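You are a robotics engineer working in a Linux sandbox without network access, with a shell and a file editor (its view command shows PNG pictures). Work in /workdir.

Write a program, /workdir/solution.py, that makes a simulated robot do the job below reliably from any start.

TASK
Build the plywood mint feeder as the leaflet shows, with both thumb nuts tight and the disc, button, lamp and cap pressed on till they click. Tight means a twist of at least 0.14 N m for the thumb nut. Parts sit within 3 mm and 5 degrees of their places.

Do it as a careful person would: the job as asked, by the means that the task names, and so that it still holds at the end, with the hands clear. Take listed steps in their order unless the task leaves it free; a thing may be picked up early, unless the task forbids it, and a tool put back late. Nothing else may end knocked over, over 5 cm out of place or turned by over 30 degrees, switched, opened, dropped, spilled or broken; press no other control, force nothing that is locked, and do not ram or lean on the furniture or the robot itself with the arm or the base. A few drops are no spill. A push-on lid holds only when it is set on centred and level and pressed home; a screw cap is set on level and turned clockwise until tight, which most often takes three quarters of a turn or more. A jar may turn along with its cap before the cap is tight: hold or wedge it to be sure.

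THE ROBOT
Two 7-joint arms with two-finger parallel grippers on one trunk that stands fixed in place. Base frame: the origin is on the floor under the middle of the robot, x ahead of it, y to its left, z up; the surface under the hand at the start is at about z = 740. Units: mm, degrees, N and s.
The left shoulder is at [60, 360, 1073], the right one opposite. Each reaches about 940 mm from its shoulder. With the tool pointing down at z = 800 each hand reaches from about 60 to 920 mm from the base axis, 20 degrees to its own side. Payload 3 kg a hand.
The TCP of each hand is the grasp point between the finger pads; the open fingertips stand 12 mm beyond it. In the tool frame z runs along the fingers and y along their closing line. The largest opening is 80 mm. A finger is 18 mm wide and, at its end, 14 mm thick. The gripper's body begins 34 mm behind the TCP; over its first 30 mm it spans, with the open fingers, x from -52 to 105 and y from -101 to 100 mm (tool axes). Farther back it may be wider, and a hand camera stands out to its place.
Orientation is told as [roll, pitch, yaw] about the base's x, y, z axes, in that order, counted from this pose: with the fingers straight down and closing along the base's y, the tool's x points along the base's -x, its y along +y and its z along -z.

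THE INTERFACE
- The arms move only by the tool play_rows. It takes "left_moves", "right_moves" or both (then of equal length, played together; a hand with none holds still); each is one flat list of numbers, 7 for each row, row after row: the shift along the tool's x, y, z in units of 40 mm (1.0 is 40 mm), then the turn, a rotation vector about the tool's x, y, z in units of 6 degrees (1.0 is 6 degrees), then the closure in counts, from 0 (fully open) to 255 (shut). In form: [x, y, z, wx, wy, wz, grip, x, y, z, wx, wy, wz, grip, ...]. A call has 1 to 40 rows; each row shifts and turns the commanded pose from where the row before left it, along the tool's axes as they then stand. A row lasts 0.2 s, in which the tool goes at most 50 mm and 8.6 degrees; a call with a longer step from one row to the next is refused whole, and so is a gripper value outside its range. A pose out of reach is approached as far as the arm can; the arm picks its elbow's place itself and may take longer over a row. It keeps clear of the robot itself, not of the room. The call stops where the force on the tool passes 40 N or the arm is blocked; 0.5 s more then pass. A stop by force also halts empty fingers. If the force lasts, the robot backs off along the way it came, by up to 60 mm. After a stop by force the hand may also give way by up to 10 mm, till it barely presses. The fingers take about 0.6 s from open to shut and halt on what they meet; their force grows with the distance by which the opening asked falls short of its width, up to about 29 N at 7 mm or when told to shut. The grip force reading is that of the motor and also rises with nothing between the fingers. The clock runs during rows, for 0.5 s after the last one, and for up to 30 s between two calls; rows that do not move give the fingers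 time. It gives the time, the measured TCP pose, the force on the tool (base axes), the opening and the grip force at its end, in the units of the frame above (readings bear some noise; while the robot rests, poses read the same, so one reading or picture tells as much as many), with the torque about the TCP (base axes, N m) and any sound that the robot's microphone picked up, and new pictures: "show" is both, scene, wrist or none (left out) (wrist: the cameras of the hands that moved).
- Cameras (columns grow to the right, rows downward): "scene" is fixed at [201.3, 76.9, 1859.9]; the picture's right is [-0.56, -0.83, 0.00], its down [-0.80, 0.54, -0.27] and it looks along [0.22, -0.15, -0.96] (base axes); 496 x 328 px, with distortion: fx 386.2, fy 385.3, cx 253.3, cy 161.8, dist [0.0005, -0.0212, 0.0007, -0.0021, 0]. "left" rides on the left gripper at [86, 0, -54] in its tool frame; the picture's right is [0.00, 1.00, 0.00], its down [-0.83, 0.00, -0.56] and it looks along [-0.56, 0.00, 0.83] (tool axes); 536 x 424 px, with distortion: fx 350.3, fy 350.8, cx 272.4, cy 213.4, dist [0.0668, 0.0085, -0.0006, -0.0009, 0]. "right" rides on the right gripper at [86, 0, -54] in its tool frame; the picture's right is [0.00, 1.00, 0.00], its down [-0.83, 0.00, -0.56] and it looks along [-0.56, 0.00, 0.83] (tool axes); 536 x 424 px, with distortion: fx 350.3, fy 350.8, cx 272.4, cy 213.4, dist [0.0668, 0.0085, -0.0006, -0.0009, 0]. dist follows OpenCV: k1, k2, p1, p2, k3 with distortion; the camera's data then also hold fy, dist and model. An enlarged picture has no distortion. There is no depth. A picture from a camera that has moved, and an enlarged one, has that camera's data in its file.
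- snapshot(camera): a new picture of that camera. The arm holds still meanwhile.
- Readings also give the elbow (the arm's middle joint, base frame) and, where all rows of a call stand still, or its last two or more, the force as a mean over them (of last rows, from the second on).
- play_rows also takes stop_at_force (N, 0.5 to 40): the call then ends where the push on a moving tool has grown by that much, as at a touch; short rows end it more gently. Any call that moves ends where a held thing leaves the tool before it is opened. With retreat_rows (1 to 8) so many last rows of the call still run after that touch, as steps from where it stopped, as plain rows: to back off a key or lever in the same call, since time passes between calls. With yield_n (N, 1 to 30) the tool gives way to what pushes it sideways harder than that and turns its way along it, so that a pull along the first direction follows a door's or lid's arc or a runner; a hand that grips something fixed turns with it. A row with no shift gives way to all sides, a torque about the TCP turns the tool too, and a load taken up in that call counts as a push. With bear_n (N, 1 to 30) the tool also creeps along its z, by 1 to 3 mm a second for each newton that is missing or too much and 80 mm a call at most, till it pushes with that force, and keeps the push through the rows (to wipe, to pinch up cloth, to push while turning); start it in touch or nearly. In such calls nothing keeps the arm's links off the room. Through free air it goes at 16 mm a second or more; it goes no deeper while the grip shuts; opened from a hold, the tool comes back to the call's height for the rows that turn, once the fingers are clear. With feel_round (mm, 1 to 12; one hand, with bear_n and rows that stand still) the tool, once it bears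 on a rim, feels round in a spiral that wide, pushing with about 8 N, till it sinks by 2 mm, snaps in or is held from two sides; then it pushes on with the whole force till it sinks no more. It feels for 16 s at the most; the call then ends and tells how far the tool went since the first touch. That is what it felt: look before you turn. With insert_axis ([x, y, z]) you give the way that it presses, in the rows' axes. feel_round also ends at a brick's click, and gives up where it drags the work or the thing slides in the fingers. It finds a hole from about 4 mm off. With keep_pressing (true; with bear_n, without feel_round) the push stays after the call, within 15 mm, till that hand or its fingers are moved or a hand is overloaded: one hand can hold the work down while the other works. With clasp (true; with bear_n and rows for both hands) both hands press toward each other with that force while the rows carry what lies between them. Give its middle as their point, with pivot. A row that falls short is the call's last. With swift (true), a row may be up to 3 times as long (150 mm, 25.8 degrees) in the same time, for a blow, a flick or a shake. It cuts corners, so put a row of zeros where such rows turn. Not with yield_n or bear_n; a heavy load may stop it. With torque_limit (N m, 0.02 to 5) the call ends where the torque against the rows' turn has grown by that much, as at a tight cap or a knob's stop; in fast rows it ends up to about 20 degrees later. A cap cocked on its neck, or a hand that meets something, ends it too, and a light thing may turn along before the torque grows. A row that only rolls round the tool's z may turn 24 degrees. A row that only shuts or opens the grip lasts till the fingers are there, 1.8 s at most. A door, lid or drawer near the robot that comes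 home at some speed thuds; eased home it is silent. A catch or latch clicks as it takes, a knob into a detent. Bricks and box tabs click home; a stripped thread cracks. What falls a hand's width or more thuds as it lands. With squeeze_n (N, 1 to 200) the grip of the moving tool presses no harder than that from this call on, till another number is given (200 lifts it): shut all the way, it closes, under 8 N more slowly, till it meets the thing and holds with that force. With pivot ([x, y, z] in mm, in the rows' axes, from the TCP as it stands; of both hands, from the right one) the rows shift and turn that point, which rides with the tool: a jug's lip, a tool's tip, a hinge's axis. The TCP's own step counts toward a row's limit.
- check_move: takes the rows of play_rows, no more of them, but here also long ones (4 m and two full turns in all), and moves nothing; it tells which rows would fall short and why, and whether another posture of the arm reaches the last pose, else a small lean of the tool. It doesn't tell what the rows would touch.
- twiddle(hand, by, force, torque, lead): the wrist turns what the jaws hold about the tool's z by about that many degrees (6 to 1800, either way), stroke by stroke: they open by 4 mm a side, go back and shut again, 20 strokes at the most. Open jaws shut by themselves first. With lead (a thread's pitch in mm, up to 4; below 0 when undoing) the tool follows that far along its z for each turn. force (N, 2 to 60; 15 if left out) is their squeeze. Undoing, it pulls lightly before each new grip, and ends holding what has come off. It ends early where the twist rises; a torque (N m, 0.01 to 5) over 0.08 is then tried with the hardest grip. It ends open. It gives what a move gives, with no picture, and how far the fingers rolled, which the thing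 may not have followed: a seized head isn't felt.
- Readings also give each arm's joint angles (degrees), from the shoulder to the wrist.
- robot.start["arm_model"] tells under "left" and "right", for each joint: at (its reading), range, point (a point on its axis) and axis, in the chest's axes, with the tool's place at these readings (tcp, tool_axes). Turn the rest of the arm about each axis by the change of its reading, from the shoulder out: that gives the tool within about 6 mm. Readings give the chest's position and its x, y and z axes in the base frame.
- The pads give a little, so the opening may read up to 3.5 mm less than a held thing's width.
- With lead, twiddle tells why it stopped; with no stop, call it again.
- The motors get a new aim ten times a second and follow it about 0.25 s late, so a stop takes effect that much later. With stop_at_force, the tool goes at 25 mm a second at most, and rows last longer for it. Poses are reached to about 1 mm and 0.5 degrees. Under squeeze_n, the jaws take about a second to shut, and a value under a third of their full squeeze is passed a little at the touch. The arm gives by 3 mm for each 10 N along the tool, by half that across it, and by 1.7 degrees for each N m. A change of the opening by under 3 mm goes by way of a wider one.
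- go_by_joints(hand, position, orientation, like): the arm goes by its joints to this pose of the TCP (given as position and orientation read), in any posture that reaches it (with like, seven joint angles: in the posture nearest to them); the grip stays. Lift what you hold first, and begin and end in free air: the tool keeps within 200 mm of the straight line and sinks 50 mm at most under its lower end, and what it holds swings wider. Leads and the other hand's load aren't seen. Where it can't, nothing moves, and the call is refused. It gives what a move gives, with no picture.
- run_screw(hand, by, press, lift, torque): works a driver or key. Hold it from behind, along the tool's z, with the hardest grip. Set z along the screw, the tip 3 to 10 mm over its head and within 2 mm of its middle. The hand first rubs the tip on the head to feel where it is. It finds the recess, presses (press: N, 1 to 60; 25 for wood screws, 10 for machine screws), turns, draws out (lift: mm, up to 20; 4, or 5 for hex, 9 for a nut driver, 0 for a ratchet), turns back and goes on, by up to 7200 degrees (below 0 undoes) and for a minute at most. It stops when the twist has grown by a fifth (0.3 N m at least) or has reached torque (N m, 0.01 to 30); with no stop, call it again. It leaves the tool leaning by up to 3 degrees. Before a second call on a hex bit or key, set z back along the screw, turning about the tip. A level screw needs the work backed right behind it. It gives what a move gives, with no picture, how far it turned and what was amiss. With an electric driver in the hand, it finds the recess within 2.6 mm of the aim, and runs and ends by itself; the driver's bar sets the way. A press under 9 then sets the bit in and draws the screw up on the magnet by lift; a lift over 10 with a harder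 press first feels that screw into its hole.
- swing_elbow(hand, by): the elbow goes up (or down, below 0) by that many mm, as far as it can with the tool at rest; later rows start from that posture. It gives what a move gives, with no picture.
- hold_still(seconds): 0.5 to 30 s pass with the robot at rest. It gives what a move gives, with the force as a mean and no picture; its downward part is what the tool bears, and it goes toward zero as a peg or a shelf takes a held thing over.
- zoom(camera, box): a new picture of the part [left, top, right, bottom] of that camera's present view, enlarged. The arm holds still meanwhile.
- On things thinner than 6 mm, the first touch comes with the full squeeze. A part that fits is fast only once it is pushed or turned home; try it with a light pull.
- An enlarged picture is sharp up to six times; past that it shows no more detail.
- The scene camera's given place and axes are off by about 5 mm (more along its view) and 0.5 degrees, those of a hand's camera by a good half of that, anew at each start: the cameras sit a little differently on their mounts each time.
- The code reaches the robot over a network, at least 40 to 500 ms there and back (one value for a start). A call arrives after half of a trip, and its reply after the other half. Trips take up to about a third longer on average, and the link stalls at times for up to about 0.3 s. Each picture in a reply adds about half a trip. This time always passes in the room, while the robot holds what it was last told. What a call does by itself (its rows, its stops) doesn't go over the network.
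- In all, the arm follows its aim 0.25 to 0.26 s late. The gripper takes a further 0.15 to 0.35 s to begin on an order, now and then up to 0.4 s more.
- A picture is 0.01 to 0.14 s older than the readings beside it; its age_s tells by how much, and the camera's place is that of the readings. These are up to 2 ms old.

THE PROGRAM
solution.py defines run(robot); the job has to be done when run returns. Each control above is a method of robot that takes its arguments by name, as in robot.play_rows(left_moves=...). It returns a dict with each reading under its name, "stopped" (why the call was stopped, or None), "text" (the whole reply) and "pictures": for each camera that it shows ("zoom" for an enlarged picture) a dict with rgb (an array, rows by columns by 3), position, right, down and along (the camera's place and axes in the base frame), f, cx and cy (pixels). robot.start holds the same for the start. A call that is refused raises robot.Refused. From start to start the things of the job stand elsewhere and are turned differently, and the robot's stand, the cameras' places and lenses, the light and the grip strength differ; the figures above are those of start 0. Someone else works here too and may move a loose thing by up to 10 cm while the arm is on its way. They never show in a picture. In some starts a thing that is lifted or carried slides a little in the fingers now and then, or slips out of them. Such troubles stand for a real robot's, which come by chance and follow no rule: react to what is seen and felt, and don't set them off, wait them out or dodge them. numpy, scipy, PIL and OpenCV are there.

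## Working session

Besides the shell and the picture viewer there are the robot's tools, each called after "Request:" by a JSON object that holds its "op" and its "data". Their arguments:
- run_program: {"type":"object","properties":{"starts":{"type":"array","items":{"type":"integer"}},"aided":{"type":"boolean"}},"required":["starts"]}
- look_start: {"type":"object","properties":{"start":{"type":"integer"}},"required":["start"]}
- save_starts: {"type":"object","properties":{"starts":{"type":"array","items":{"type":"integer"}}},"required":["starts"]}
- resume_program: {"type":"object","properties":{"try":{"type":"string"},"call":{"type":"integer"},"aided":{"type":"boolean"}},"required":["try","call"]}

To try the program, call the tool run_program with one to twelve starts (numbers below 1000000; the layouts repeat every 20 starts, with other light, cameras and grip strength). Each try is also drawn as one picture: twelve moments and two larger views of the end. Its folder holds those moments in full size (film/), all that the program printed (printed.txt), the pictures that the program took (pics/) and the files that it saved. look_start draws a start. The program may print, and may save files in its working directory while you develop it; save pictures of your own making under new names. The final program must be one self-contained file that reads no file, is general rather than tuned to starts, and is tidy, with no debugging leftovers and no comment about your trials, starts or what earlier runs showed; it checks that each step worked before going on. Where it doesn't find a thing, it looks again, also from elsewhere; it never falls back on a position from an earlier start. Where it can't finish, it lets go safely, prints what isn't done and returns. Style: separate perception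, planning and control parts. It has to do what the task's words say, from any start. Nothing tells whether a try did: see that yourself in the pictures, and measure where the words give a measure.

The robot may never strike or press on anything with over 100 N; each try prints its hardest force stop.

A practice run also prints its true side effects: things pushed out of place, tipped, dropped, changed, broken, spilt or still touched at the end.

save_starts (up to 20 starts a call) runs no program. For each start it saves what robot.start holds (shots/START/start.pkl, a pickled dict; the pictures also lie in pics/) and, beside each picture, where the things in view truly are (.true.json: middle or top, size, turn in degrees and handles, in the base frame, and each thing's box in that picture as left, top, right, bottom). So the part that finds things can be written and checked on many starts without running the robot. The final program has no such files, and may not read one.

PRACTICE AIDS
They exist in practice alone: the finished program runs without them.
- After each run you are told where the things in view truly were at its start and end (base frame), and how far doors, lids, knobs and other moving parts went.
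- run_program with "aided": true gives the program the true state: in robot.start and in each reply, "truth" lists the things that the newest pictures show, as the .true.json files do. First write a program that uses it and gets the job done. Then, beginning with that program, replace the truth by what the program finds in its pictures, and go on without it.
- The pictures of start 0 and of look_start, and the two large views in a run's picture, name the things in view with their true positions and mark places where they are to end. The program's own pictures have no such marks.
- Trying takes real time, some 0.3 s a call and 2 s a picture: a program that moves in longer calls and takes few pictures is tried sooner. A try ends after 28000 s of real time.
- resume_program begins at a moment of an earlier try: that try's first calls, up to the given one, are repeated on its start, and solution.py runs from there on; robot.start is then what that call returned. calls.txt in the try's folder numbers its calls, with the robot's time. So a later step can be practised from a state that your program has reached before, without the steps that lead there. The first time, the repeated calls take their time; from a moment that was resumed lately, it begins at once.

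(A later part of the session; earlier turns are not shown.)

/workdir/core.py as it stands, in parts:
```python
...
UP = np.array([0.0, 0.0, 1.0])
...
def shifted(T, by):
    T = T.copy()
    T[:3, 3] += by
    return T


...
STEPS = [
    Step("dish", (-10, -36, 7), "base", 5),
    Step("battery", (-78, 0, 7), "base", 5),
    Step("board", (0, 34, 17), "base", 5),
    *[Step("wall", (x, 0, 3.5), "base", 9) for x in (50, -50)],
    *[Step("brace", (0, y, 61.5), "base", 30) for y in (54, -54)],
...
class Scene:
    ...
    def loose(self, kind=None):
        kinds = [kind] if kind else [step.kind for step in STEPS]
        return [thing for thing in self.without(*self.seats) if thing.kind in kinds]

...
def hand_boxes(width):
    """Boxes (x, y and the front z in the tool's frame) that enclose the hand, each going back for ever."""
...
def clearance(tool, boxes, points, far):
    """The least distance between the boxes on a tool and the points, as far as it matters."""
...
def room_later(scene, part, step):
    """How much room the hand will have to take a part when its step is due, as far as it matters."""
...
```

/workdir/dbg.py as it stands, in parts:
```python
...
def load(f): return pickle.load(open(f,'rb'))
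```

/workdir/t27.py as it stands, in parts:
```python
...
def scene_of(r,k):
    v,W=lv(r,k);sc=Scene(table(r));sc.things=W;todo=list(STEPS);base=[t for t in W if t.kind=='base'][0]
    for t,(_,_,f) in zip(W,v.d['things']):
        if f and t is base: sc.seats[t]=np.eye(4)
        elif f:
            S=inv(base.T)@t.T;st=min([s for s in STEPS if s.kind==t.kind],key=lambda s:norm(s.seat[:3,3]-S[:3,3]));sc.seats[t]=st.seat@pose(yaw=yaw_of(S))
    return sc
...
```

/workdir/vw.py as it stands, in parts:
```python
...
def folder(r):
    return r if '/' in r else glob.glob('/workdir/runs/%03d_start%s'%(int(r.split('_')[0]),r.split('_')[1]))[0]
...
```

```bash
cd /workdir && cat runs/021_start49/printed.txt | cut -c1-150 | head -8; grep -n "> carry_out\|> relocate\|! take\|! seat\|! set_down\|> make_way\|> survey" runs/021_start49/log.txt | cut -c1-170 | head -50
```

```text
Taking up the dish again: the spacer is caught.
Taking up the dish again: stopped in row 3 (right hand): the force on the tool passed its limit at 40 N (the readings are from after the stop); the co
Taking up the dish again: stopped in row 3 (right hand): the force on the tool passed its limit at 40 N (the readings are from after the stop); the co
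Taking up the dish again: stopped in row 3 (right hand): the force on the tool passed its limit at 40 N (the readings are from after the stop); the co
Taking up the dish again: the spacer is caught.
Taking up the dish again: stopped in row 1 (right hand): the force on the tool passed its limit at 40 N (the readings are from after the stop); the co
Taking up the board again: the fingers do not get down to the board.
Taking up the board again: the board does not lie as it was first seen.
82:> carry_out(step:dish)
84:  > relocate(way[spacer right w13 gap25 room4.3 c2.2 lean0 (420.0 -430.0 739.2 y60.0 t0.0)])
95:    ! take Setback the spacer is caught
101:    ! set_down Setback the spacer does not show in the hand as it should
108:    ! set_down Setback the spacer does not show in the hand as it should
115:    ! set_down Setback the spacer does not show in the hand as it should
122:    ! set_down Setback the spacer does not show in the hand as it should
134:  > relocate(way[spacer right w13 gap25 room2.9 c2.6 lean0 (420.0 -430.0 739.2 y60.0 t0.0)])
145:    ! take Setback the spacer is caught
160:  > relocate(way[spacer right w13 gap25 room3.4 c2.5 lean0 (420.0 -430.0 739.2 y30.0 t0.0)])
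170:    ! take Setback stopped in row 1 (right hand): the force on the tool passed its limit at 40 N (the readings are from after the stop); the commanded pose is now the
176:  > relocate(way[spacer right w13 gap25 room6.5 c2.4 lean0 (420.0 -430.0 739.2 y-60.0 t0.0)])
226:> carry_out(step:battery)
257:> carry_out(step:board)
266:  ! take Setback the fingers do not get down to the board
273:  ! take Setback the board does not lie as it was first seen
299:> carry_out(step:wall)
325:> carry_out(step:wall)
398:  ! seat Setback the wall does not go home
444:> carry_out(step:brace)
470:> carry_out(step:brace)
497:> carry_out(step:plate)
525:> carry_out(step:servo)
526:  > make_way([1], step:servo)
530:    > relocate(way[servo right w53 gap65 room8.0 c9.0 lean30 (540.0 -490.0 739.2 y0.0 t0.0)])
567:  ! seat Setback the servo has left the right hand
569:    > survey(servo)
644:> carry_out(step:deck)
669:> carry_out(step:button)
696:> carry_out(step:lamp)
723:> carry_out(step:disc)
751:> carry_out(step:spacer)
777:> carry_out(step:spacer)
781:  ! take Setback stopped in row 34 (left hand): the force on the tool passed its limit at 40 N (the readings are from after the stop); the commanded pose is now the m
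784:  ! take Setback stopped in row 2 (left hand): the force on the tool passed its limit at 56 N (the readings are from after the stop); the commanded pose is now the me
787:  ! take Setback stopped in row 2 (left hand): the force on the tool passed its limit at 44 N (the readings are from after the stop); the commanded pose is now the me
790:  ! take Setback stopped in row 2 (left hand): the force on the tool passed its limit at 45 N (the readings are from after the stop); the commanded pose is now the me
793:  ! take Setback stopped in row 2 (left hand): the force on the tool passed its limit at 52 N (the readings are from after the stop); the commanded pose is now the me
796:  ! take Setback stopped in row 2 (left hand): the force on the tool passed its limit at 59 N (the readings are from after the stop); the commanded pose is now the me
799:  ! take Setback stopped in row 2 (left hand): the force on the tool passed its limit at 57 N (the readings are from after the stop); the commanded pose is now the me
802:  ! take Setback stopped in row 2 (left hand): the force on the tool passed its limit at 45 N (the readings are from after the stop); the commanded pose is now the me
805:  ! take Setback stopped in row 2 (left hand): the force on the tool passed its limit at 45 N (the readings are from after the stop); the commanded pose is now the me
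808:  ! take Setback stopped in row 2 (left hand): the force on the tool passed its limit at 62 N (the readings are from after the stop); the commanded pose is now the me
```

View /workdir/runs/021_start49/film.png

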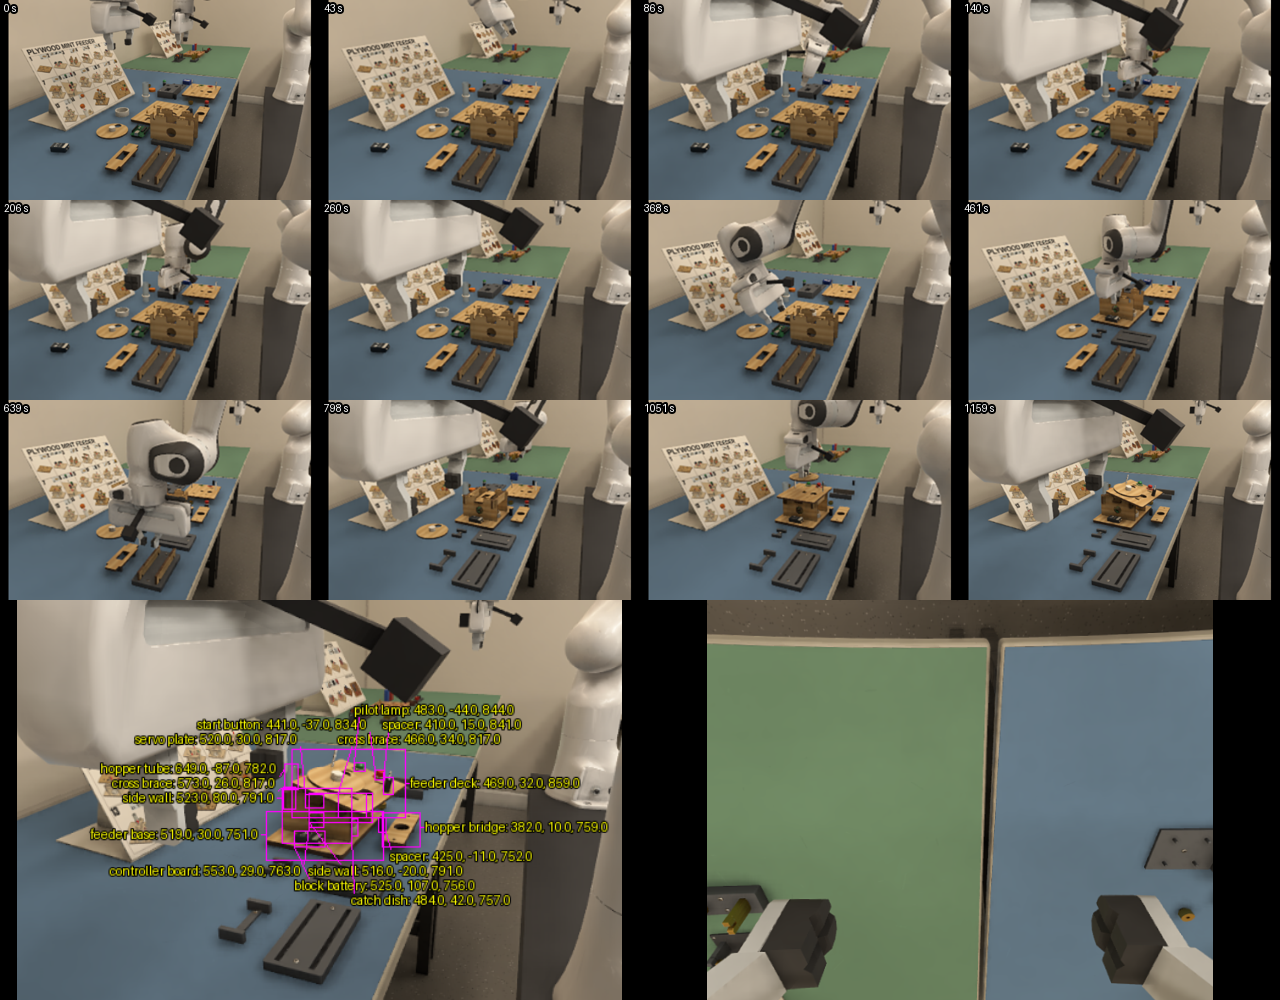

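```bash
cd /workdir && sed -n 50,100p runs/021_start49/log.txt | cut -c1-200; sed -n 777,783p runs/021_start49/log.txt | cut -c1-220
```

```text
    = find(spacer, [14], [28], Table) -> Finding spacer(539.0 -156.6 739.2 y12.4 t0.0) match 0.80 cpu2.7
  = take_stock([14], method) -> None 
      leaflet(757.1 59.8 739.6 y-5.6 t0.0) 
      base(529.5 28.1 739.2 y-94.3 t0.0) belief-truth [ 0.48  0.13 -0.78] yaw -0.3
      deck(435.6 -239.1 761.2 y-90.0 t0.0) belief-truth [ 0.62  0.92 -1.18] yaw 0.0
      deck riser(435.6 -239.1 739.2 y-90.0 t0.0) 
      holder(586.1 -214.3 739.2 y0.1 t0.0) 
      wall(420.1 225.8 742.2 y-89.8 t0.0) belief-truth [ 0.11  0.84 -0.78] yaw 0.2
      wall(420.1 175.6 742.2 y-90.0 t0.0) belief-truth [ 0.14  0.65 -0.78] yaw -0.0
      wall rack(420.1 201.1 739.2 y-89.9 t0.0) 
      disc(632.5 213.5 739.2 y-87.7 t0.0) 
      bridge(382.8 10.3 755.2 y-179.8 t0.0) belief-truth [ 0.77  0.33 -0.78] yaw 0.2
      plate riser(382.8 10.3 739.2 y-89.8 t0.0) 
      plate(510.3 355.4 755.2 y-89.8 t0.0) belief-truth [ 0.34  0.43 -0.78] yaw 0.2
      plate riser(510.3 355.4 739.2 y-89.8 t0.0) 
      brace(432.2 355.4 742.2 y90.2 t0.0) belief-truth [ 0.18  0.44 -0.78] yaw 0.2
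      brace(387.1 356.5 742.2 y90.1 t0.0) belief-truth [-0.93  1.5  -0.78] yaw 0.1
      brace rack(409.7 355.2 739.2 y90.2 t0.0) 
      board(536.7 195.3 749.2 y-87.1 t0.0) belief-truth [ 0.65 -0.16 -0.78] yaw -0.1
      board riser(536.7 195.3 739.2 y-87.1 t0.0) 
      dish(673.0 78.6 739.2 y-142.3 t0.0) belief-truth [-0.    0.67 -0.73] yaw -55.3
      cap(681.2 -224.0 739.2 y-86.5 t0.0) 
      servo(557.3 -384.7 749.0 y173.1 t90.0) belief-truth [ 0.94  0.86 -0.98] yaw 0.1
      tube(649.7 -86.6 739.2 y-142.3 t0.0) belief-truth [ 0.72  0.45 -0.28] yaw 22.7
      battery(710.4 367.3 739.2 y-74.5 t0.0) belief-truth [ 0.63  0.68 -0.98] yaw 0.5
      nut(456.1 -117.5 739.2 y175.2 t0.0) 
      nut(722.7 -276.7 739.2 y177.0 t0.0) 
      button(384.6 -99.3 739.2 y65.6 t0.0) belief-truth [ 0.6   0.62 -1.18] yaw 34.6
      lamp(655.1 -324.0 739.2 y43.6 t0.0) 
      spacer(425.8 -10.8 739.2 y-162.5 t0.0) belief-truth [ 0.81  0.23 -0.28] yaw -73.5
      spacer(539.0 -156.6 739.2 y12.4 t0.0) belief-truth [ 0.99  0.41 -0.28] yaw -32.6
 missing [] cpu98.4
> carry_out(step:dish)
  = relocations(Scene, spacer(539.0 -156.6 739.2 y12.4 t0.0), step:spacer, [29]) -> [60]  cpu0.8
  > relocate(way[spacer right w13 gap25 room4.3 c2.2 lean0 (420.0 -430.0 739.2 y60.0 t0.0)])
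    > take(way[spacer right w13 gap25 room4.3 c2.2 lean0 (420.0 -430.0 739.2 y60.0 t0.0)])
      #26 124s   R35 [ 539.  -156.4  821.2] F[ 0.1 -0.1  0.4] M[-0.01 -0.01 -0.01] w79.7 j7 39    
      = sight(spacer(539.0 -156.6 739.2 y12.4 t0.0), view21, 110) -> True (539.1 -156.9 739.2 y10.8 t0.0) belief-truth [ 1.1   0.08 -0.28] yaw -34.2 cpu0.7
      > grasp(spacer(539.1 -156.9 739.2 y10.8 t0.0), Grip, 24.90)
        #28 127s   R2 [ 539.8 -157.9  810.3] F[-0.3 -0.3  0.2] M[-0.02  0.    0.03] w25.2 j7 41 {'stop_at_force': 4}   
        #29 129s   R3 [ 538.9 -158.   781.9] F[ 1.1 -0.3  0. ] M[-0.01 -0.02  0.  ] w25.2 j7 40 {'stop_at_force': 4}   
        #30 131s   R3 [ 537.5 -158.3  760.2] F[-0.3 -0.2  0. ] M[-0.01  0.    0.03] w25.2 j7 39 {'stop_at_force': 5}   
        #31 132s   R1 [ 537.8 -155.   759.5] F[2.3 7.7 0.2] M[ 0.03 -0.02  0.08] w12.0 j7 39    
        #32 134s   R3 [ 536.4 -157.1  771.2] F[-3.2  1.8  4.8] M[0.05 0.   0.05] w13.0 j7 40 {'stop_at_force': 12} TOUCH  
      ! grasp Setback the spacer is caught
    ! take Setback the spacer is caught
  ! relocate Setback the spacer is caught
  > let_go(right)
    > set_down(right, (539.1 -156.9 739.2 y10.8 t0.0))
      #33 136s   R3 [ 539.4 -157.4  812.3] F[-0.9  0.  -0.4] M[-0.01  0.05 -0.02] w11.0 j7 40    
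      = sight_held(spacer(540.3 -157.5 791.1 y10.7 t0.1), view22, False) -> 0.21 (537.1 -157.0 791.1 y10.6 t0.4) belief-truth [-2.92  1.16 10.55] yaw -37.4 cpu0.6
> carry_out(step:spacer)
  #478 1116s   R30 [ 338.  -640.4 1047.8] F[-0.4  0.4 -0.2] M[ 0.01 -0.02 -0.02] w80.0 j7 -35    
  > take(way[spacer left w13 gap25 room1.5 c7.8 lean30 (566.3 1.1 836.9 y25.8 t0.0)])
    #480 1124s   L34 [422.  -10.3 847.7] F[-1.6  0.4  3.6] M[ 0.24 -0.09  0.14] w79.8 j7 -66  STOP stopped in row 34 (left hand): the force on the tool passed its limit at 40 N (the readings are from after the stop); the
  ! take Setback stopped in row 34 (left hand): the force on the tool passed its limit at 40 N (the readings are from after the stop); the commanded pose is now the measured one
  > take(way[spacer left w13 gap25 room1.5 c7.8 lean30 (566.3 1.1 836.9 y25.8 t0.0)])
    #482 1127s   L2 [419.4 -10.8 843.3] F[-0.6  0.6  1.3] M[ 0.09 -0.02  0.08] w79.8 j7 -67  STOP stopped in row 2 (left hand): the force on the tool passed its limit at 56 N (the readings are from after the stop); the c
```

```bash
cd /workdir && cat vw.py; cat t27.py | head -40; cat ins.py | head -5
```

```text
# load a saved view: lv(run folder, k)
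import os;os.environ['OMP_NUM_THREADS']=os.environ['OPENBLAS_NUM_THREADS']='1'
import core,dbg,sys,glob
from core import *
def folder(r):
    return r if '/' in r else glob.glob('/workdir/runs/%03d_start%s'%(int(r.split('_')[0]),r.split('_')[1]))[0]
def lv(r,k,cams=None):
    d=dbg.load('%s/v%03d.pkl'%(folder(r),k));c=Camera.__new__(Camera);vars(c).update(d['cam'][d['side']])
    if cams: c=cams[d['side']]
    p=dict(d['pic']);p['rgb']=cv2.imdecode(p['rgb'],1);v=View(p,c,d['width']);v.d=d
    return v,[Thing(a,T) for a,T,_ in d['things']]
def table(r):
    v,_=lv(r,22);cams={}
    for s in SIGN: cams[s]=Camera.__new__(Camera);vars(cams[s]).update(v.d['cam'][s])
    return Table([lv(r,k,cams)[0] for k in range(1,13)],v.d['table'])
if __name__=='__main__':
    ims=[]
    for a in sys.argv[1:]:
        r,ks,*kind=a.split(':')
        for k in ks.split(','):
            v,W=lv(r,int(k));sel=[t for t in W if not kind or t.kind in kind[0].split(',')]
            if kind and '+' in kind[0]:
                t=min([t for t in W if t.kind==kind[0].split(',')[0]],key=lambda t:norm(t.middle-v.tool[:3,3]));print(k,fit(t,[v],[o for o in W if o is not t],(2,.5,2,1,3,2),v.tool),untwist(inv(v.tool)@t.T@DOWN))
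            im=dbg.overlay(core,v,sel,W,k=1);cv2.putText(im,'%s v%s'%(r,k),(4,16),0,.55,(0,255,255),1);ims.append(im)
    dbg.sheet(ims,3 if len(ims)!=4 else 2,'/workdir/v/a.png')
from vw import *
import time
def scene_of(r,k):
    v,W=lv(r,k);sc=Scene(table(r));sc.things=W;todo=list(STEPS);base=[t for t in W if t.kind=='base'][0]
    for t,(_,_,f) in zip(W,v.d['things']):
        if f and t is base: sc.seats[t]=np.eye(4)
        elif f:
            S=inv(base.T)@t.T;st=min([s for s in STEPS if s.kind==t.kind],key=lambda s:norm(s.seat[:3,3]-S[:3,3]));sc.seats[t]=st.seat@pose(yaw=yaw_of(S))
    return sc
if __name__=='__main__':
    sc=scene_of('20_43',94);p=sc.loose('spacer')[0];print(p.T);step=STEPS[14]
    around=Surroundings(sc.without(p),sc.table.height)
    G=grips('spacer',STEEP);print(len(G),[(round(180-tilt_of(g.T)),g.depth) for g in G])
    for g in G[:20]:
        tool=p.T@g.T;print(np.round(tool[2,:3],2),around.near(p.middle).room(tool,18))
import sys,re,glob,numpy as np
# one line per insertion: lateral error and gap after each call
def vec(s): return np.array([float(x) for x in s.split()])
for r in sys.argv[1:]:
    print('==',r);L=open(glob.glob('/workdir/runs/%03d_start%s/log.txt'%(int(r.split('_')[0]),r.split('_')[1]))[0]).read().split('\n');kind=None;on=False;q=''
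```

```bash
cd /workdir && python3 vw.py 21_49:21,22,23,27 && sed -n 100,225p runs/021_start49/log.txt | grep "#\|!" | cut -c1-150 | head -60
```

```text
    ! set_down Setback the spacer does not show in the hand as it should
    #35 139s   R5 [ 540.  -155.6  782.4] F[ 0.  -0.1  0.6] M[-0.03 -0.02  0.01] w11.0 j7 40 {'stop_at_force': 4} STOP stopped in row 3 (right hand): t
  ! let_go Setback stopped in row 3 (right hand): the force on the tool passed its limit at 40 N (the readings are from after the stop); the commanded
      #36 140s   R2 [ 536.8 -155.7  814.3] F[ 0.4 -0.2 -0.2] M[-0.03  0.    0.01] w11.0 j7 40    
    ! set_down Setback the spacer does not show in the hand as it should
    #38 144s   R5 [ 537.1 -155.8  782.2] F[-0.5 -0.1  0.2] M[ 0.01 -0.01 -0.01] w11.0 j7 40 {'stop_at_force': 4} STOP stopped in row 3 (right hand): t
  ! let_go Setback stopped in row 3 (right hand): the force on the tool passed its limit at 40 N (the readings are from after the stop); the commanded
      #39 145s   R2 [ 538.  -157.   814.4] F[-0.5 -0.4 -0.6] M[ 0.03 -0.02  0.03] w11.0 j7 40    
    ! set_down Setback the spacer does not show in the hand as it should
    #41 149s   R5 [ 538.1 -157.8  782.4] F[ 0.3 -0.6 -0.1] M[0.   0.02 0.02] w11.0 j7 40 {'stop_at_force': 4} STOP stopped in row 3 (right hand): the 
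  ! let_go Setback stopped in row 3 (right hand): the force on the tool passed its limit at 40 N (the readings are from after the stop); the commanded
      #42 150s   R2 [ 538.4 -156.8  812.8] F[-0.1 -0.3 -0.4] M[ 0.02  0.04 -0.02] w11.0 j7 40    
    ! set_down Setback the spacer does not show in the hand as it should
    #44 153s   R5 [ 539.  -156.3  782.3] F[-0.1  0.1  0.1] M[ 0.   -0.01  0.01] w11.0 j7 40 {'stop_at_force': 4} TOUCH  
      #45 155s   R1 [ 538.3 -156.5  782.2] F[0.6 0.2 0.2] M[ 0.    0.02 -0.03] w19.5 j7 40    
      #46 157s   R6 [ 538.2 -156.6  842.9] F[-0.4  0.  -0.2] M[-0.01  0.03  0.01] w19.5 j7 41    
        #47 160s   R9 [ 517.8 -150.1 1044.6] F[-0.6 -0.1  0.6] M[-0.01 -0.01  0.  ] w79.9 j7 35    
      #50 172s   R31 [ 539.6 -157.3  822.2] F[0.1 0.  0. ] M[ 0.01 -0.02  0.01] w79.9 j7 -135    
        #52 174s   R2 [ 539.5 -157.   809.7] F[-0.2 -0.5  0.8] M[ 0.03 -0.04 -0.01] w24.9 j7 -134 {'stop_at_force': 4}   
        #53 176s   R3 [ 539.4 -156.4  781.9] F[-0.5 -0.2  0.4] M[ 0.01 -0.02  0.  ] w24.9 j7 -132 {'stop_at_force': 4}   
        #54 178s   R3 [ 538.7 -158.6  759.3] F[0.8 0.6 0.4] M[-0.03  0.01  0.02] w24.9 j7 -131 {'stop_at_force': 5}   
        #55 180s   R1 [ 538.5 -155.9  759.4] F[0.8 6.9 0.1] M[-0.01 -0.02  0.05] w12.1 j7 -131    
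        #56 181s   R3 [ 538.5 -155.9  759.7] F[0.  1.7 0.9] M[-0.01 -0.01  0.02] w11.7 j7 -131 {'stop_at_force': 12} TOUCH  
      ! grasp Setback the spacer is caught
    ! take Setback the spacer is caught
  ! relocate Setback the spacer is caught
      #57 183s   R3 [ 538.3 -157.7  814.3] F[0.7 0.2 0. ] M[ 0.01 -0.01  0.03] w11.7 j7 -134    
        #59 186s   R3 [ 540.2 -157.8  782.4] F[-0.9  0.3  1.3] M[ 0.   -0.01 -0.03] w11.7 j7 -132 {'stop_at_force': 4} TOUCH  
        #60 187s   R15 [ 540.3 -157.8  782.4] F[ 1.   1.  -0.5] M[-0.03 -0.03  0.  ] w11.7 j7 -132 {'stop_at_force': 6} TOUCH  
        #61 189s   R1 [ 541.1 -157.1  782.3] F[ 0.  -0.7 -0.3] M[0.02 0.02 0.  ] w19.9 j7 -132    
        #62 191s   R6 [ 540.1 -156.4  842.8] F[ 0.1  0.6 -0.1] M[ 0.    0.01 -0.06] w19.9 j7 -135    
      #64 201s   R29 [ 541.  -156.5  819.3] F[ 0.2 -0.3 -0.4] M[ 0.04 -0.01  0.  ] w79.9 j7 32    
        #66 204s   R1 [ 541.4 -157.1  809.9] F[ 0.8 -0.3  0.5] M[ 0.01 -0.02  0.02] w25.2 j7 32 {'stop_at_force': 4}   
        #67 206s   R3 [ 541.4 -158.1  782. ] F[ 0.5 -0.5 -0.3] M[-0.01  0.02  0.02] w25.2 j7 31 {'stop_at_force': 4}   
        #68 208s   R3 [ 541.2 -157.4  761.3] F[ 0.2 -0.7 -0.1] M[0.   0.01 0.01] w25.2 j7 30 {'stop_at_force': 5}   
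        #69 209s   R1 [ 540.  -155.5  760.7] F[-0.2 -0.1 -1.1] M[ 0.   -0.05  0.  ] w11.7 j7 30  STOP stopped in row 1 (right hand): the force on the 
      ! grasp Setback stopped in row 1 (right hand): the force on the tool passed its limit at 40 N (the readings are from after the stop); the comman
    ! take Setback stopped in row 1 (right hand): the force on the tool passed its limit at 40 N (the readings are from after the stop); the commanded
  ! relocate Setback stopped in row 1 (right hand): the force on the tool passed its limit at 40 N (the readings are from after the stop); the command
    #70 211s   R1 [ 540.1 -155.5  760.8] F[ 0.4  0.  -0.1] M[-0.05 -0.01 -0.02] w19.5 j7 30    
    #71 213s   R6 [ 540.4 -155.7  820.6] F[ 0.3 -0.1 -0.4] M[ 0.    0.01 -0.03] w19.5 j7 32    
      #73 226s   R30 [ 536.1 -156.8  821.5] F[ 0.6  0.3 -0.1] M[ 0.01 -0.03  0.06] w79.9 j7 -134    
        #75 229s   R2 [ 534.6 -153.9  809.8] F[-0.3  0.5 -0.3] M[ 0.   -0.01  0.01] w24.9 j7 -132 {'stop_at_force': 4}   
        #76 231s   R3 [ 534.5 -153.   781. ] F[-0.7  1.1  1. ] M[-0.01 -0.03  0.05] w24.9 j7 -130 {'stop_at_force': 4}   
        #77 232s   R3 [ 535.7 -153.3  759.4] F[0.6 0.6 0.3] M[0.02 0.02 0.01] w24.9 j7 -129 {'stop_at_force': 5}   
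        #78 234s   R1 [ 535.6 -153.4  759.6] F[-0.7  0.3  1.1] M[-0.01 -0.01 -0.01] w11.4 j7 -129    
        #79 236s   R3 [ 534.5 -153.9  789.8] F[0.2 0.6 0.5] M[ 0.01 -0.01  0.  ] w11.4 j7 -131 {'stop_at_force': 12}   
      #80 242s   R28 [ 422.2 -428.7  812.1] F[-0.9  0.9 -0.1] M[ 0.   -0.01 -0.02] w11.4 j7 -12    
        #82 245s   R3 [ 425.6 -431.5  774.3] F[-0.1  0.6  0.7] M[ 0.01  0.02 -0.01] w11.4 j7 -12 {'stop_at_force': 4}   
        #83 246s   R1 [ 423.5 -429.5  774.4] F[-0.8 -0.2  0.6] M[ 0.01 -0.03 -0.03] w11.4 j7 -12 {'stop_at_force': 4}   
        #84 247s   R1 [ 424.2 -430.5  774.4] F[ 1.1  0.1 -1.1] M[0.01 0.   0.  ] w11.4 j7 -11 {'stop_at_force': 4}   
        #85 250s   R11 [ 423.8 -430.3  759.7] F[-0.8 -0.2  1. ] M[ 0.01  0.01 -0.03] w11.4 j7 -12 {'stop_at_force': 4} TOUCH  
        #86 252s   R1 [ 423.4 -431.1  759.6] F[ 0.   0.7 -0.6] M[0.   0.01 0.  ] w19.7 j7 -12    
        #87 254s   R6 [ 424.2 -430.7  819.4] F[ 0.2  0.  -0.7] M[0.01 0.01 0.  ] w19.7 j7 -10    
  #88 260s   R13 [ 339.8 -641.7 1047.5] F[0.4 0.  0.8] M[ 0.   -0.05  0.02] w79.9 j7 -36    
    #90 266s   L26 [672.2  79.8 822.3] F[ 0.3 -0.6 -0.4] M[ 0.01  0.   -0.01] w79.9 j7 -16    
      #92 269s   L2 [672.2  77.5 811.4] F[ 1.6  0.1 -0.2] M[ 0.03  0.01 -0.01] w63.8 j7 -15 {'stop_at_force': 4}   
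      #93 272s   L3 [674.7  76.8 775.9] F[0.5 0.6 0.4] M[ 0.01  0.02 -0.03] w63.8 j7 -15 {'stop_at_force': 4}   
      #94 272s   L1 [673.4  77.6 777.3] F[ 0.   1.1 -0.3] M[-0.02 -0.01  0.01] w63.8 j7 -14 {'stop_at_force': 4}   
      #95 274s   L2 [673.5  77.7 761.5] F[0.5 0.  0.1] M[-0.03  0.01  0.02] w63.8 j7 -14 {'stop_at_force': 5}   
```

View /workdir/v/a.png

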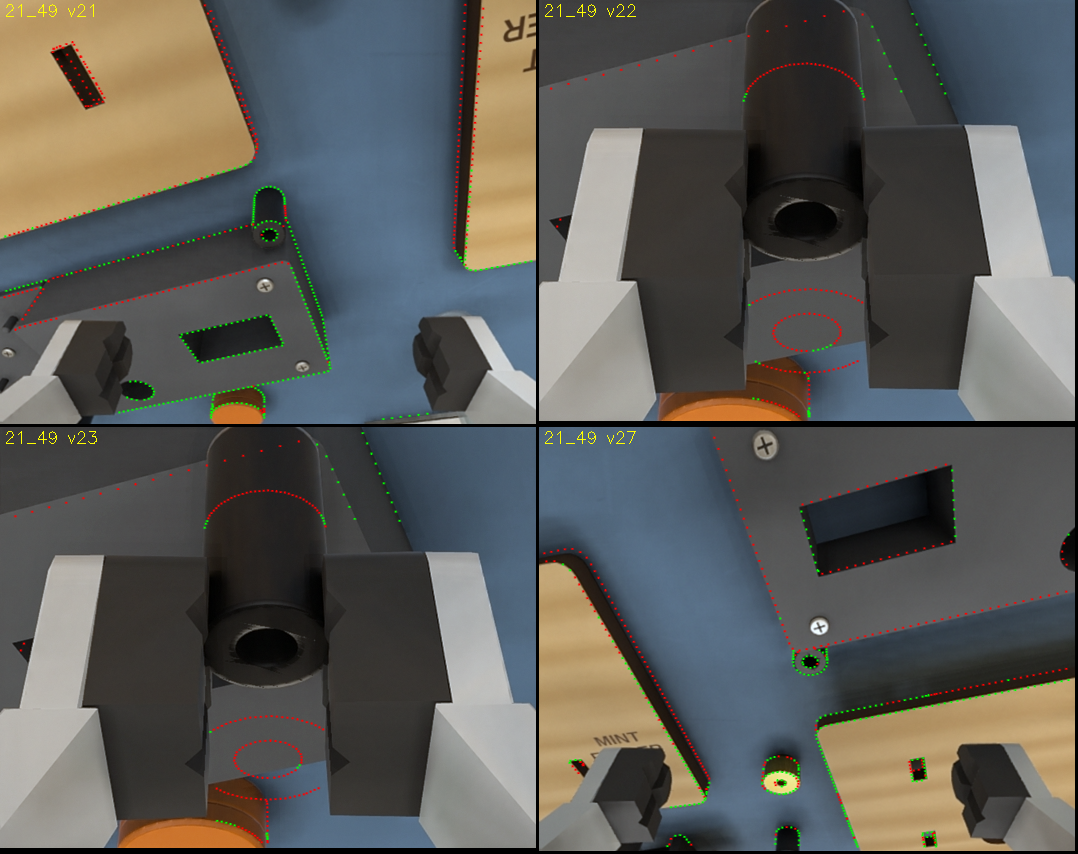

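```bash
cd /workdir && ls runs/021_start49/v*.pkl | tail -1; cat > t30.py <<'E'
from t27 import *
import pickle
k=int(sorted(glob.glob(folder('21_49')+'/v*.pkl'))[-1][-7:-4])
sc=scene_of('21_49',k)
print([(t.kind,np.round(t.T[:3,3])) for t in sc.things if t.kind in('base','deck','spacer','bridge')])
inn=pickle.load(open(folder('21_49')+'/inn.pkl','rb'))
L=[x for x in inn if x[0]=='left' and x[1]==34 and x[2]][-1]
A,T=L[3],L[4];print(np.round(A,2),np.round(T,2))
for t in sc.things:
    for w in (80,25):
        c=[round(clearance(shifted(A,h*UP),hand_boxes(w),t.cloud,30),1) for h in (-60,-30,0,15,25,35,60)]
        if min(c)<20: print(t.kind,w,c)
p=sc.loose('spacer')[0]
print(room_later(sc,p,STEPS[14]))
E
python3 t30.py; sed -n 325,400p runs/021_start49/log.txt | grep "#\|!\|sight" | cut -c1-170 | head -50
```

```text
runs/021_start49/v115.pkl
[('base', array([512.,  32., 740.])), ('deck', array([512.,  32., 831.])), ('bridge', array([382.,  11., 755.])), ('spacer', array([453.,  10., 837.])), ('spacer', array([426., -10., 739.]))]
[[  0.84  -0.22   0.49 421.49]
 [ -0.19  -0.98  -0.11  -9.44]
 [  0.5   -0.    -0.87 824.58]
 [  0.     0.     0.     1.  ]] [[  0.84  -0.22   0.49 421.89]
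 [ -0.19  -0.98  -0.11 -10.03]
 [  0.5   -0.01  -0.87 847.37]
 [  0.     0.     0.     1.  ]]
base 80 [1.5, 28.8, 30.0, 30.0, 30.0, 30.0, 30.0]
base 25 [3.5, 29.9, 30.0, 30.0, 30.0, 30.0, 30.0]
wall 80 [3.7, 6.4, 30.0, 30.0, 30.0, 30.0, 30.0]
wall 25 [3.7, 6.4, 30.0, 30.0, 30.0, 30.0, 30.0]
wall 80 [6.8, 19.6, 30.0, 30.0, 30.0, 30.0, 30.0]
wall 25 [6.8, 11.2, 11.2, 12.0, 17.4, 25.2, 30.0]
plate riser 80 [19.3, 30.0, 30.0, 30.0, 30.0, 30.0, 30.0]
plate riser 25 [10.0, 28.7, 30.0, 30.0, 30.0, 30.0, 30.0]
brace 80 [8.4, 14.1, 9.2, 9.5, 15.6, 24.2, 30.0]
brace 25 [8.4, 14.9, 13.3, 13.6, 18.4, 26.3, 30.0]
dish 80 [4.4, 20.6, 30.0, 30.0, 30.0, 30.0, 30.0]
deck 80 [2.5, 0.0, 0.5, 0.0, 2.6, 11.3, 17.1]
deck 25 [2.5, 0.0, 4.1, 0.0, 4.7, 10.8, 10.9]
disc 80 [11.1, 25.2, 20.8, 14.9, 14.4, 18.2, 30.0]
disc 25 [11.1, 25.2, 29.2, 26.1, 25.8, 28.1, 30.0]
bridge 80 [0.0, 19.6, 30.0, 30.0, 30.0, 30.0, 30.0]
bridge 25 [2.4, 21.7, 30.0, 30.0, 30.0, 30.0, 30.0]
button 80 [2.3, 28.3, 30.0, 30.0, 30.0, 30.0, 30.0]
button 25 [2.3, 28.3, 30.0, 30.0, 30.0, 30.0, 30.0]
spacer 80 [5.3, 12.2, 18.7, 13.3, 13.1, 13.2, 21.1]
spacer 25 [5.3, 12.2, 14.2, 7.3, 6.5, 6.8, 17.8]
spacer 25 [6.1, 17.2, 30.0, 30.0, 30.0, 30.0, 30.0]
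1.9870822429656982
    #179 437s   L11 [420.9 225.9 869.1] F[-0.5 -1.  -1.2] M[ 0.02  0.03 -0.02] w79.3 j7 18    
    = sight(wall(420.1 225.8 742.2 y-89.8 t0.0), view50, 110) -> True (420.8 225.6 742.2 y-89.9 t0.0) belief-truth [ 0.84  0.61 -0.78] yaw 0.1 cpu0.5
      #181 440s   L2 [421.9 226.5 858.9] F[0.1 0.2 0.3] M[-0.02  0.   -0.03] w18.0 j7 20 {'stop_at_force': 4}   
      #182 441s   L2 [420.8 225.8 848.3] F[ 0.7 -1.2  0.4] M[-0.01  0.01 -0.04] w18.0 j7 22 {'stop_at_force': 4}   
      #183 444s   L3 [419.8 225.5 808. ] F[ 0.4 -0.4  0.1] M[0.   0.05 0.  ] w18.0 j7 31 {'stop_at_force': 5}   
      #184 445s   L1 [419.7 225.5 808.1] F[-0.2  0.2  0.1] M[ 0.    0.01 -0.01] w5.5 j7 31    
      #185 447s   L3 [420.8 226.2 839.2] F[ 0.6 -0.4 -0.4] M[-0.01  0.06  0.01] w4.9 j7 24 {'stop_at_force': 12}   
    #186 451s   L13 [531.1  79.5 862.5] F[ 0.3  0.  -0.2] M[-0.01  0.    0.  ] w4.9 j7 38    
    = sight_held(wall(532.2 79.5 796.5 y-94.2 t0.3), view51, False) -> 0.90 (532.0 79.6 788.2 y-94.1 t0.6) belief-truth [0.86 1.08 3.14] yaw -0.1 cpu0.4
    = sight_feeder(view52, 0.50) -> True base(529.3 29.0 739.2 y-94.1 t0.0) belief-truth [ 0.28  0.97 -0.84] yaw -0.1 cpu0.5
      #189 455s   L3 [533.2  79.2 828.2] F[-0.7 -0.7  0.3] M[-0.01 -0.06 -0.01] w4.9 j7 40 {'stop_at_force': 4}   
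      #190 456s   L1 [532.8  77.  828.8] F[ 0.4 -0.2  0.6] M[0.07 0.04 0.03] w4.9 j7 41 {'stop_at_force': 4}   
      #191 457s   L1 [532.2  78.9 828.7] F[-0.2  0.1 -0.4] M[-0.02 -0.03  0.  ] w4.9 j7 40 {'stop_at_force': 4}   
      #192 459s   L9 [532.3  77.3 821.3] F[ 1.6 -0.5  0.8] M[ 0.05  0.02 -0.01] w4.9 j7 41 {'stop_at_force': 4} TOUCH  
      #193 461s   L6 [532.1  77.4 821.4] F[2.7 0.6 0.6] M[ 0.04 -0.08  0.01] w4.9 j7 41 {'stop_at_force': 8} TOUCH  
      #194 478s   L2 [527.6  77.5 820.2] F[-0.1  3.2  6.1] M[ 0.19 -0.1   0.26] w5.0 j7 40 {'bear_n': 8, 'feel_round': 2.5}   the left tool went since the first touch: [-
      #195 480s   L8 [527.4  77.8 820.2] F[-0.7  1.2  2.1] M[0.08 0.02 0.12] w4.8 j7 41 {'stop_at_force': 4} TOUCH  
      #196 482s   L11 [526.9  77.1 820.5] F[-1.1  1.3  0.4] M[0.08 0.05 0.1 ] w4.8 j7 41 {'stop_at_force': 12} TOUCH  
    #197 484s   L2 [526.7  75.9 834.6] F[ 1.1 -1.  -0.2] M[0.05 0.01 0.  ] w4.8 j7 40 {'stop_at_force': 12}   
    #198 485s   L3 [532.2  78.2 871. ] F[-0.5  0.2  0.2] M[0.01 0.01 0.04] w4.8 j7 36    
    = sight_held(wall(532.7 78.6 797.2 y-94.3 t0.4), view53, True) -> 0.91 (533.5 78.6 797.2 y-94.0 t0.3) belief-truth [1.27 0.75 2.14] yaw 0.0 cpu0.2
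    = sight_feeder(view54, 0.50) -> True base(524.6 29.5 739.0 y-93.4 t0.0) belief-truth [ 1.61  0.46 -1.05] yaw -0.4 cpu0.5
      #201 490s   L3 [525.3  78.7 828.2] F[-0.4  0.7  0.8] M[0.07 0.01 0.  ] w4.8 j7 40 {'stop_at_force': 4} TOUCH  
      #202 491s   L1 [527.8  77.7 828.2] F[-0.3 -0.2  0.1] M[-0.01 -0.01 -0.01] w4.8 j7 40 {'stop_at_force': 4}   
      #203 492s   L1 [526.   78.7 828. ] F[ 0.4 -0.2 -0.7] M[-0.01 -0.05 -0.01] w4.8 j7 40 {'stop_at_force': 4}   
      #204 493s   L1 [527.1  79.3 827.8] F[ 0.1  0.8 -0.9] M[-0.03 -0.02  0.03] w4.8 j7 40 {'stop_at_force': 4}   
      #205 496s   L9 [526.7  79.  820.4] F[ 0.6 -0.2 -0.5] M[ 0.03 -0.02 -0.02] w4.8 j7 40 {'stop_at_force': 4} TOUCH  
      #206 498s   L10 [526.7  79.1 820.3] F[0.  0.5 0.3] M[ 0.   -0.05 -0.01] w4.8 j7 40 {'stop_at_force': 8} TOUCH  
      #207 515s   L2 [522.5  80.6 820.1] F[-5.5  0.3 10.4] M[-0.06 -0.09  0.25] w4.9 j7 38 {'bear_n': 8, 'feel_round': 2.5}   the left tool went since the first touch: [-
      #208 516s   L8 [523.3  80.1 820.2] F[-2.4 -0.6  1.5] M[-0.02  0.03  0.02] w5.0 j7 39 {'stop_at_force': 4} TOUCH  
      #209 519s   L11 [523.4  80.2 820.2] F[-2.5 -0.5  2.1] M[-0.02  0.09  0.01] w5.0 j7 39 {'stop_at_force': 12} TOUCH  
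    #210 520s   L2 [525.6  81.5 833.6] F[ 0.  -1.2  0.4] M[ 0.03  0.02 -0.01] w5.0 j7 38 {'stop_at_force': 12}   
    #211 522s   L3 [526.6  79.1 871. ] F[ 0.3 -0.5 -0.3] M[ 0.01 -0.03  0.03] w5.0 j7 36    
    = sight_held(wall(527.1 79.7 796.7 y-93.5 t0.2), view55, True) -> 0.88 (527.0 79.0 796.6 y-93.7 t0.6) belief-truth [1.15 0.48 1.63] yaw 0.3 cpu0.6
    = sight_feeder(view56, 0.50) -> True base(519.9 29.9 739.0 y-94.6 t0.0) belief-truth [ 0.86  0.87 -0.96] yaw 0.4 cpu0.4
      #214 526s   L3 [520.7  79.8 828.3] F[-0.7  0.4  0.7] M[-0.03  0.   -0.01] w5.0 j7 40 {'stop_at_force': 4} TOUCH  
      #215 527s   L1 [524.   78.5 829.5] F[ 0.7  0.5 -0.5] M[-0.01  0.    0.01] w5.0 j7 39 {'stop_at_force': 4}   
      #216 528s   L1 [523.   78.4 828.5] F[ 0.1  0.1 -0.4] M[-0.02  0.01  0.02] w5.0 j7 40 {'stop_at_force': 4}   
      #217 530s   L1 [522.7  79.1 828.4] F[ 0.  0. -1.] M[ 0.   -0.03 -0.02] w5.0 j7 39 {'stop_at_force': 4}   
      #218 532s   L9 [523.3  79.  820. ] F[-0.1 -0.8  0.7] M[-0.02 -0.07  0.03] w5.0 j7 40 {'stop_at_force': 4} TOUCH  
      #219 534s   L9 [523.3  78.9 820. ] F[-0.2  0.2  0.2] M[ 0.   -0.01 -0.03] w5.0 j7 40 {'stop_at_force': 8} TOUCH  
      #220 540s   L2 [521.5  78.2 820.2] F[ 1.3  0.7 -0.6] M[ 0.08  0.03 -0.02] w5.0 j7 41 {'bear_n': 8, 'feel_round': 2.5} STOP stopped in row 2 (left hand): it sank and
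      #221 542s   L8 [521.4  78.2 820.2] F[-0.7 -0.2  0.9] M[0.   0.05 0.01] w5.0 j7 41 {'stop_at_force': 4} TOUCH  
      #222 544s   L11 [521.3  77.4 820.2] F[-0.6  0.6  0.3] M[0.01 0.02 0.  ] w5.0 j7 41 {'stop_at_force': 12} TOUCH  
    #223 546s   L2 [521.8  77.5 834.6] F[0.  0.4 0. ] M[-0.01  0.01  0.  ] w5.0 j7 40 {'stop_at_force': 12}   
    #224 547s   L3 [522.1  79.2 871.8] F[ 0.   0.2 -0.1] M[0.03 0.01 0.  ] w5.0 j7 36    
    = sight_held(wall(522.8 80.1 797.6 y-94.5 t0.1), view57, True) -> 0.93 (522.7 82.0 797.6 y-94.6 t1.7) belief-truth [1.7  0.58 1.59] yaw 0.4 cpu0.1
    = sight_feeder(view58, 0.50) -> True base(517.9 30.2 739.3 y-94.2 t0.0) belief-truth [ 0.89  0.21 -0.7 ] yaw -0.2 cpu0.3
      #227 551s   L3 [520.1  80.3 829.4] F[ 1.3 -0.7  0.4] M[-0.01 -0.02  0.01] w5.0 j7 37 {'stop_at_force': 4}   
      #228 552s   L1 [521.4  78.9 828.3] F[-0.2 -0.1  0. ] M[-0.04  0.02 -0.03] w5.0 j7 38 {'stop_at_force': 4}   
```

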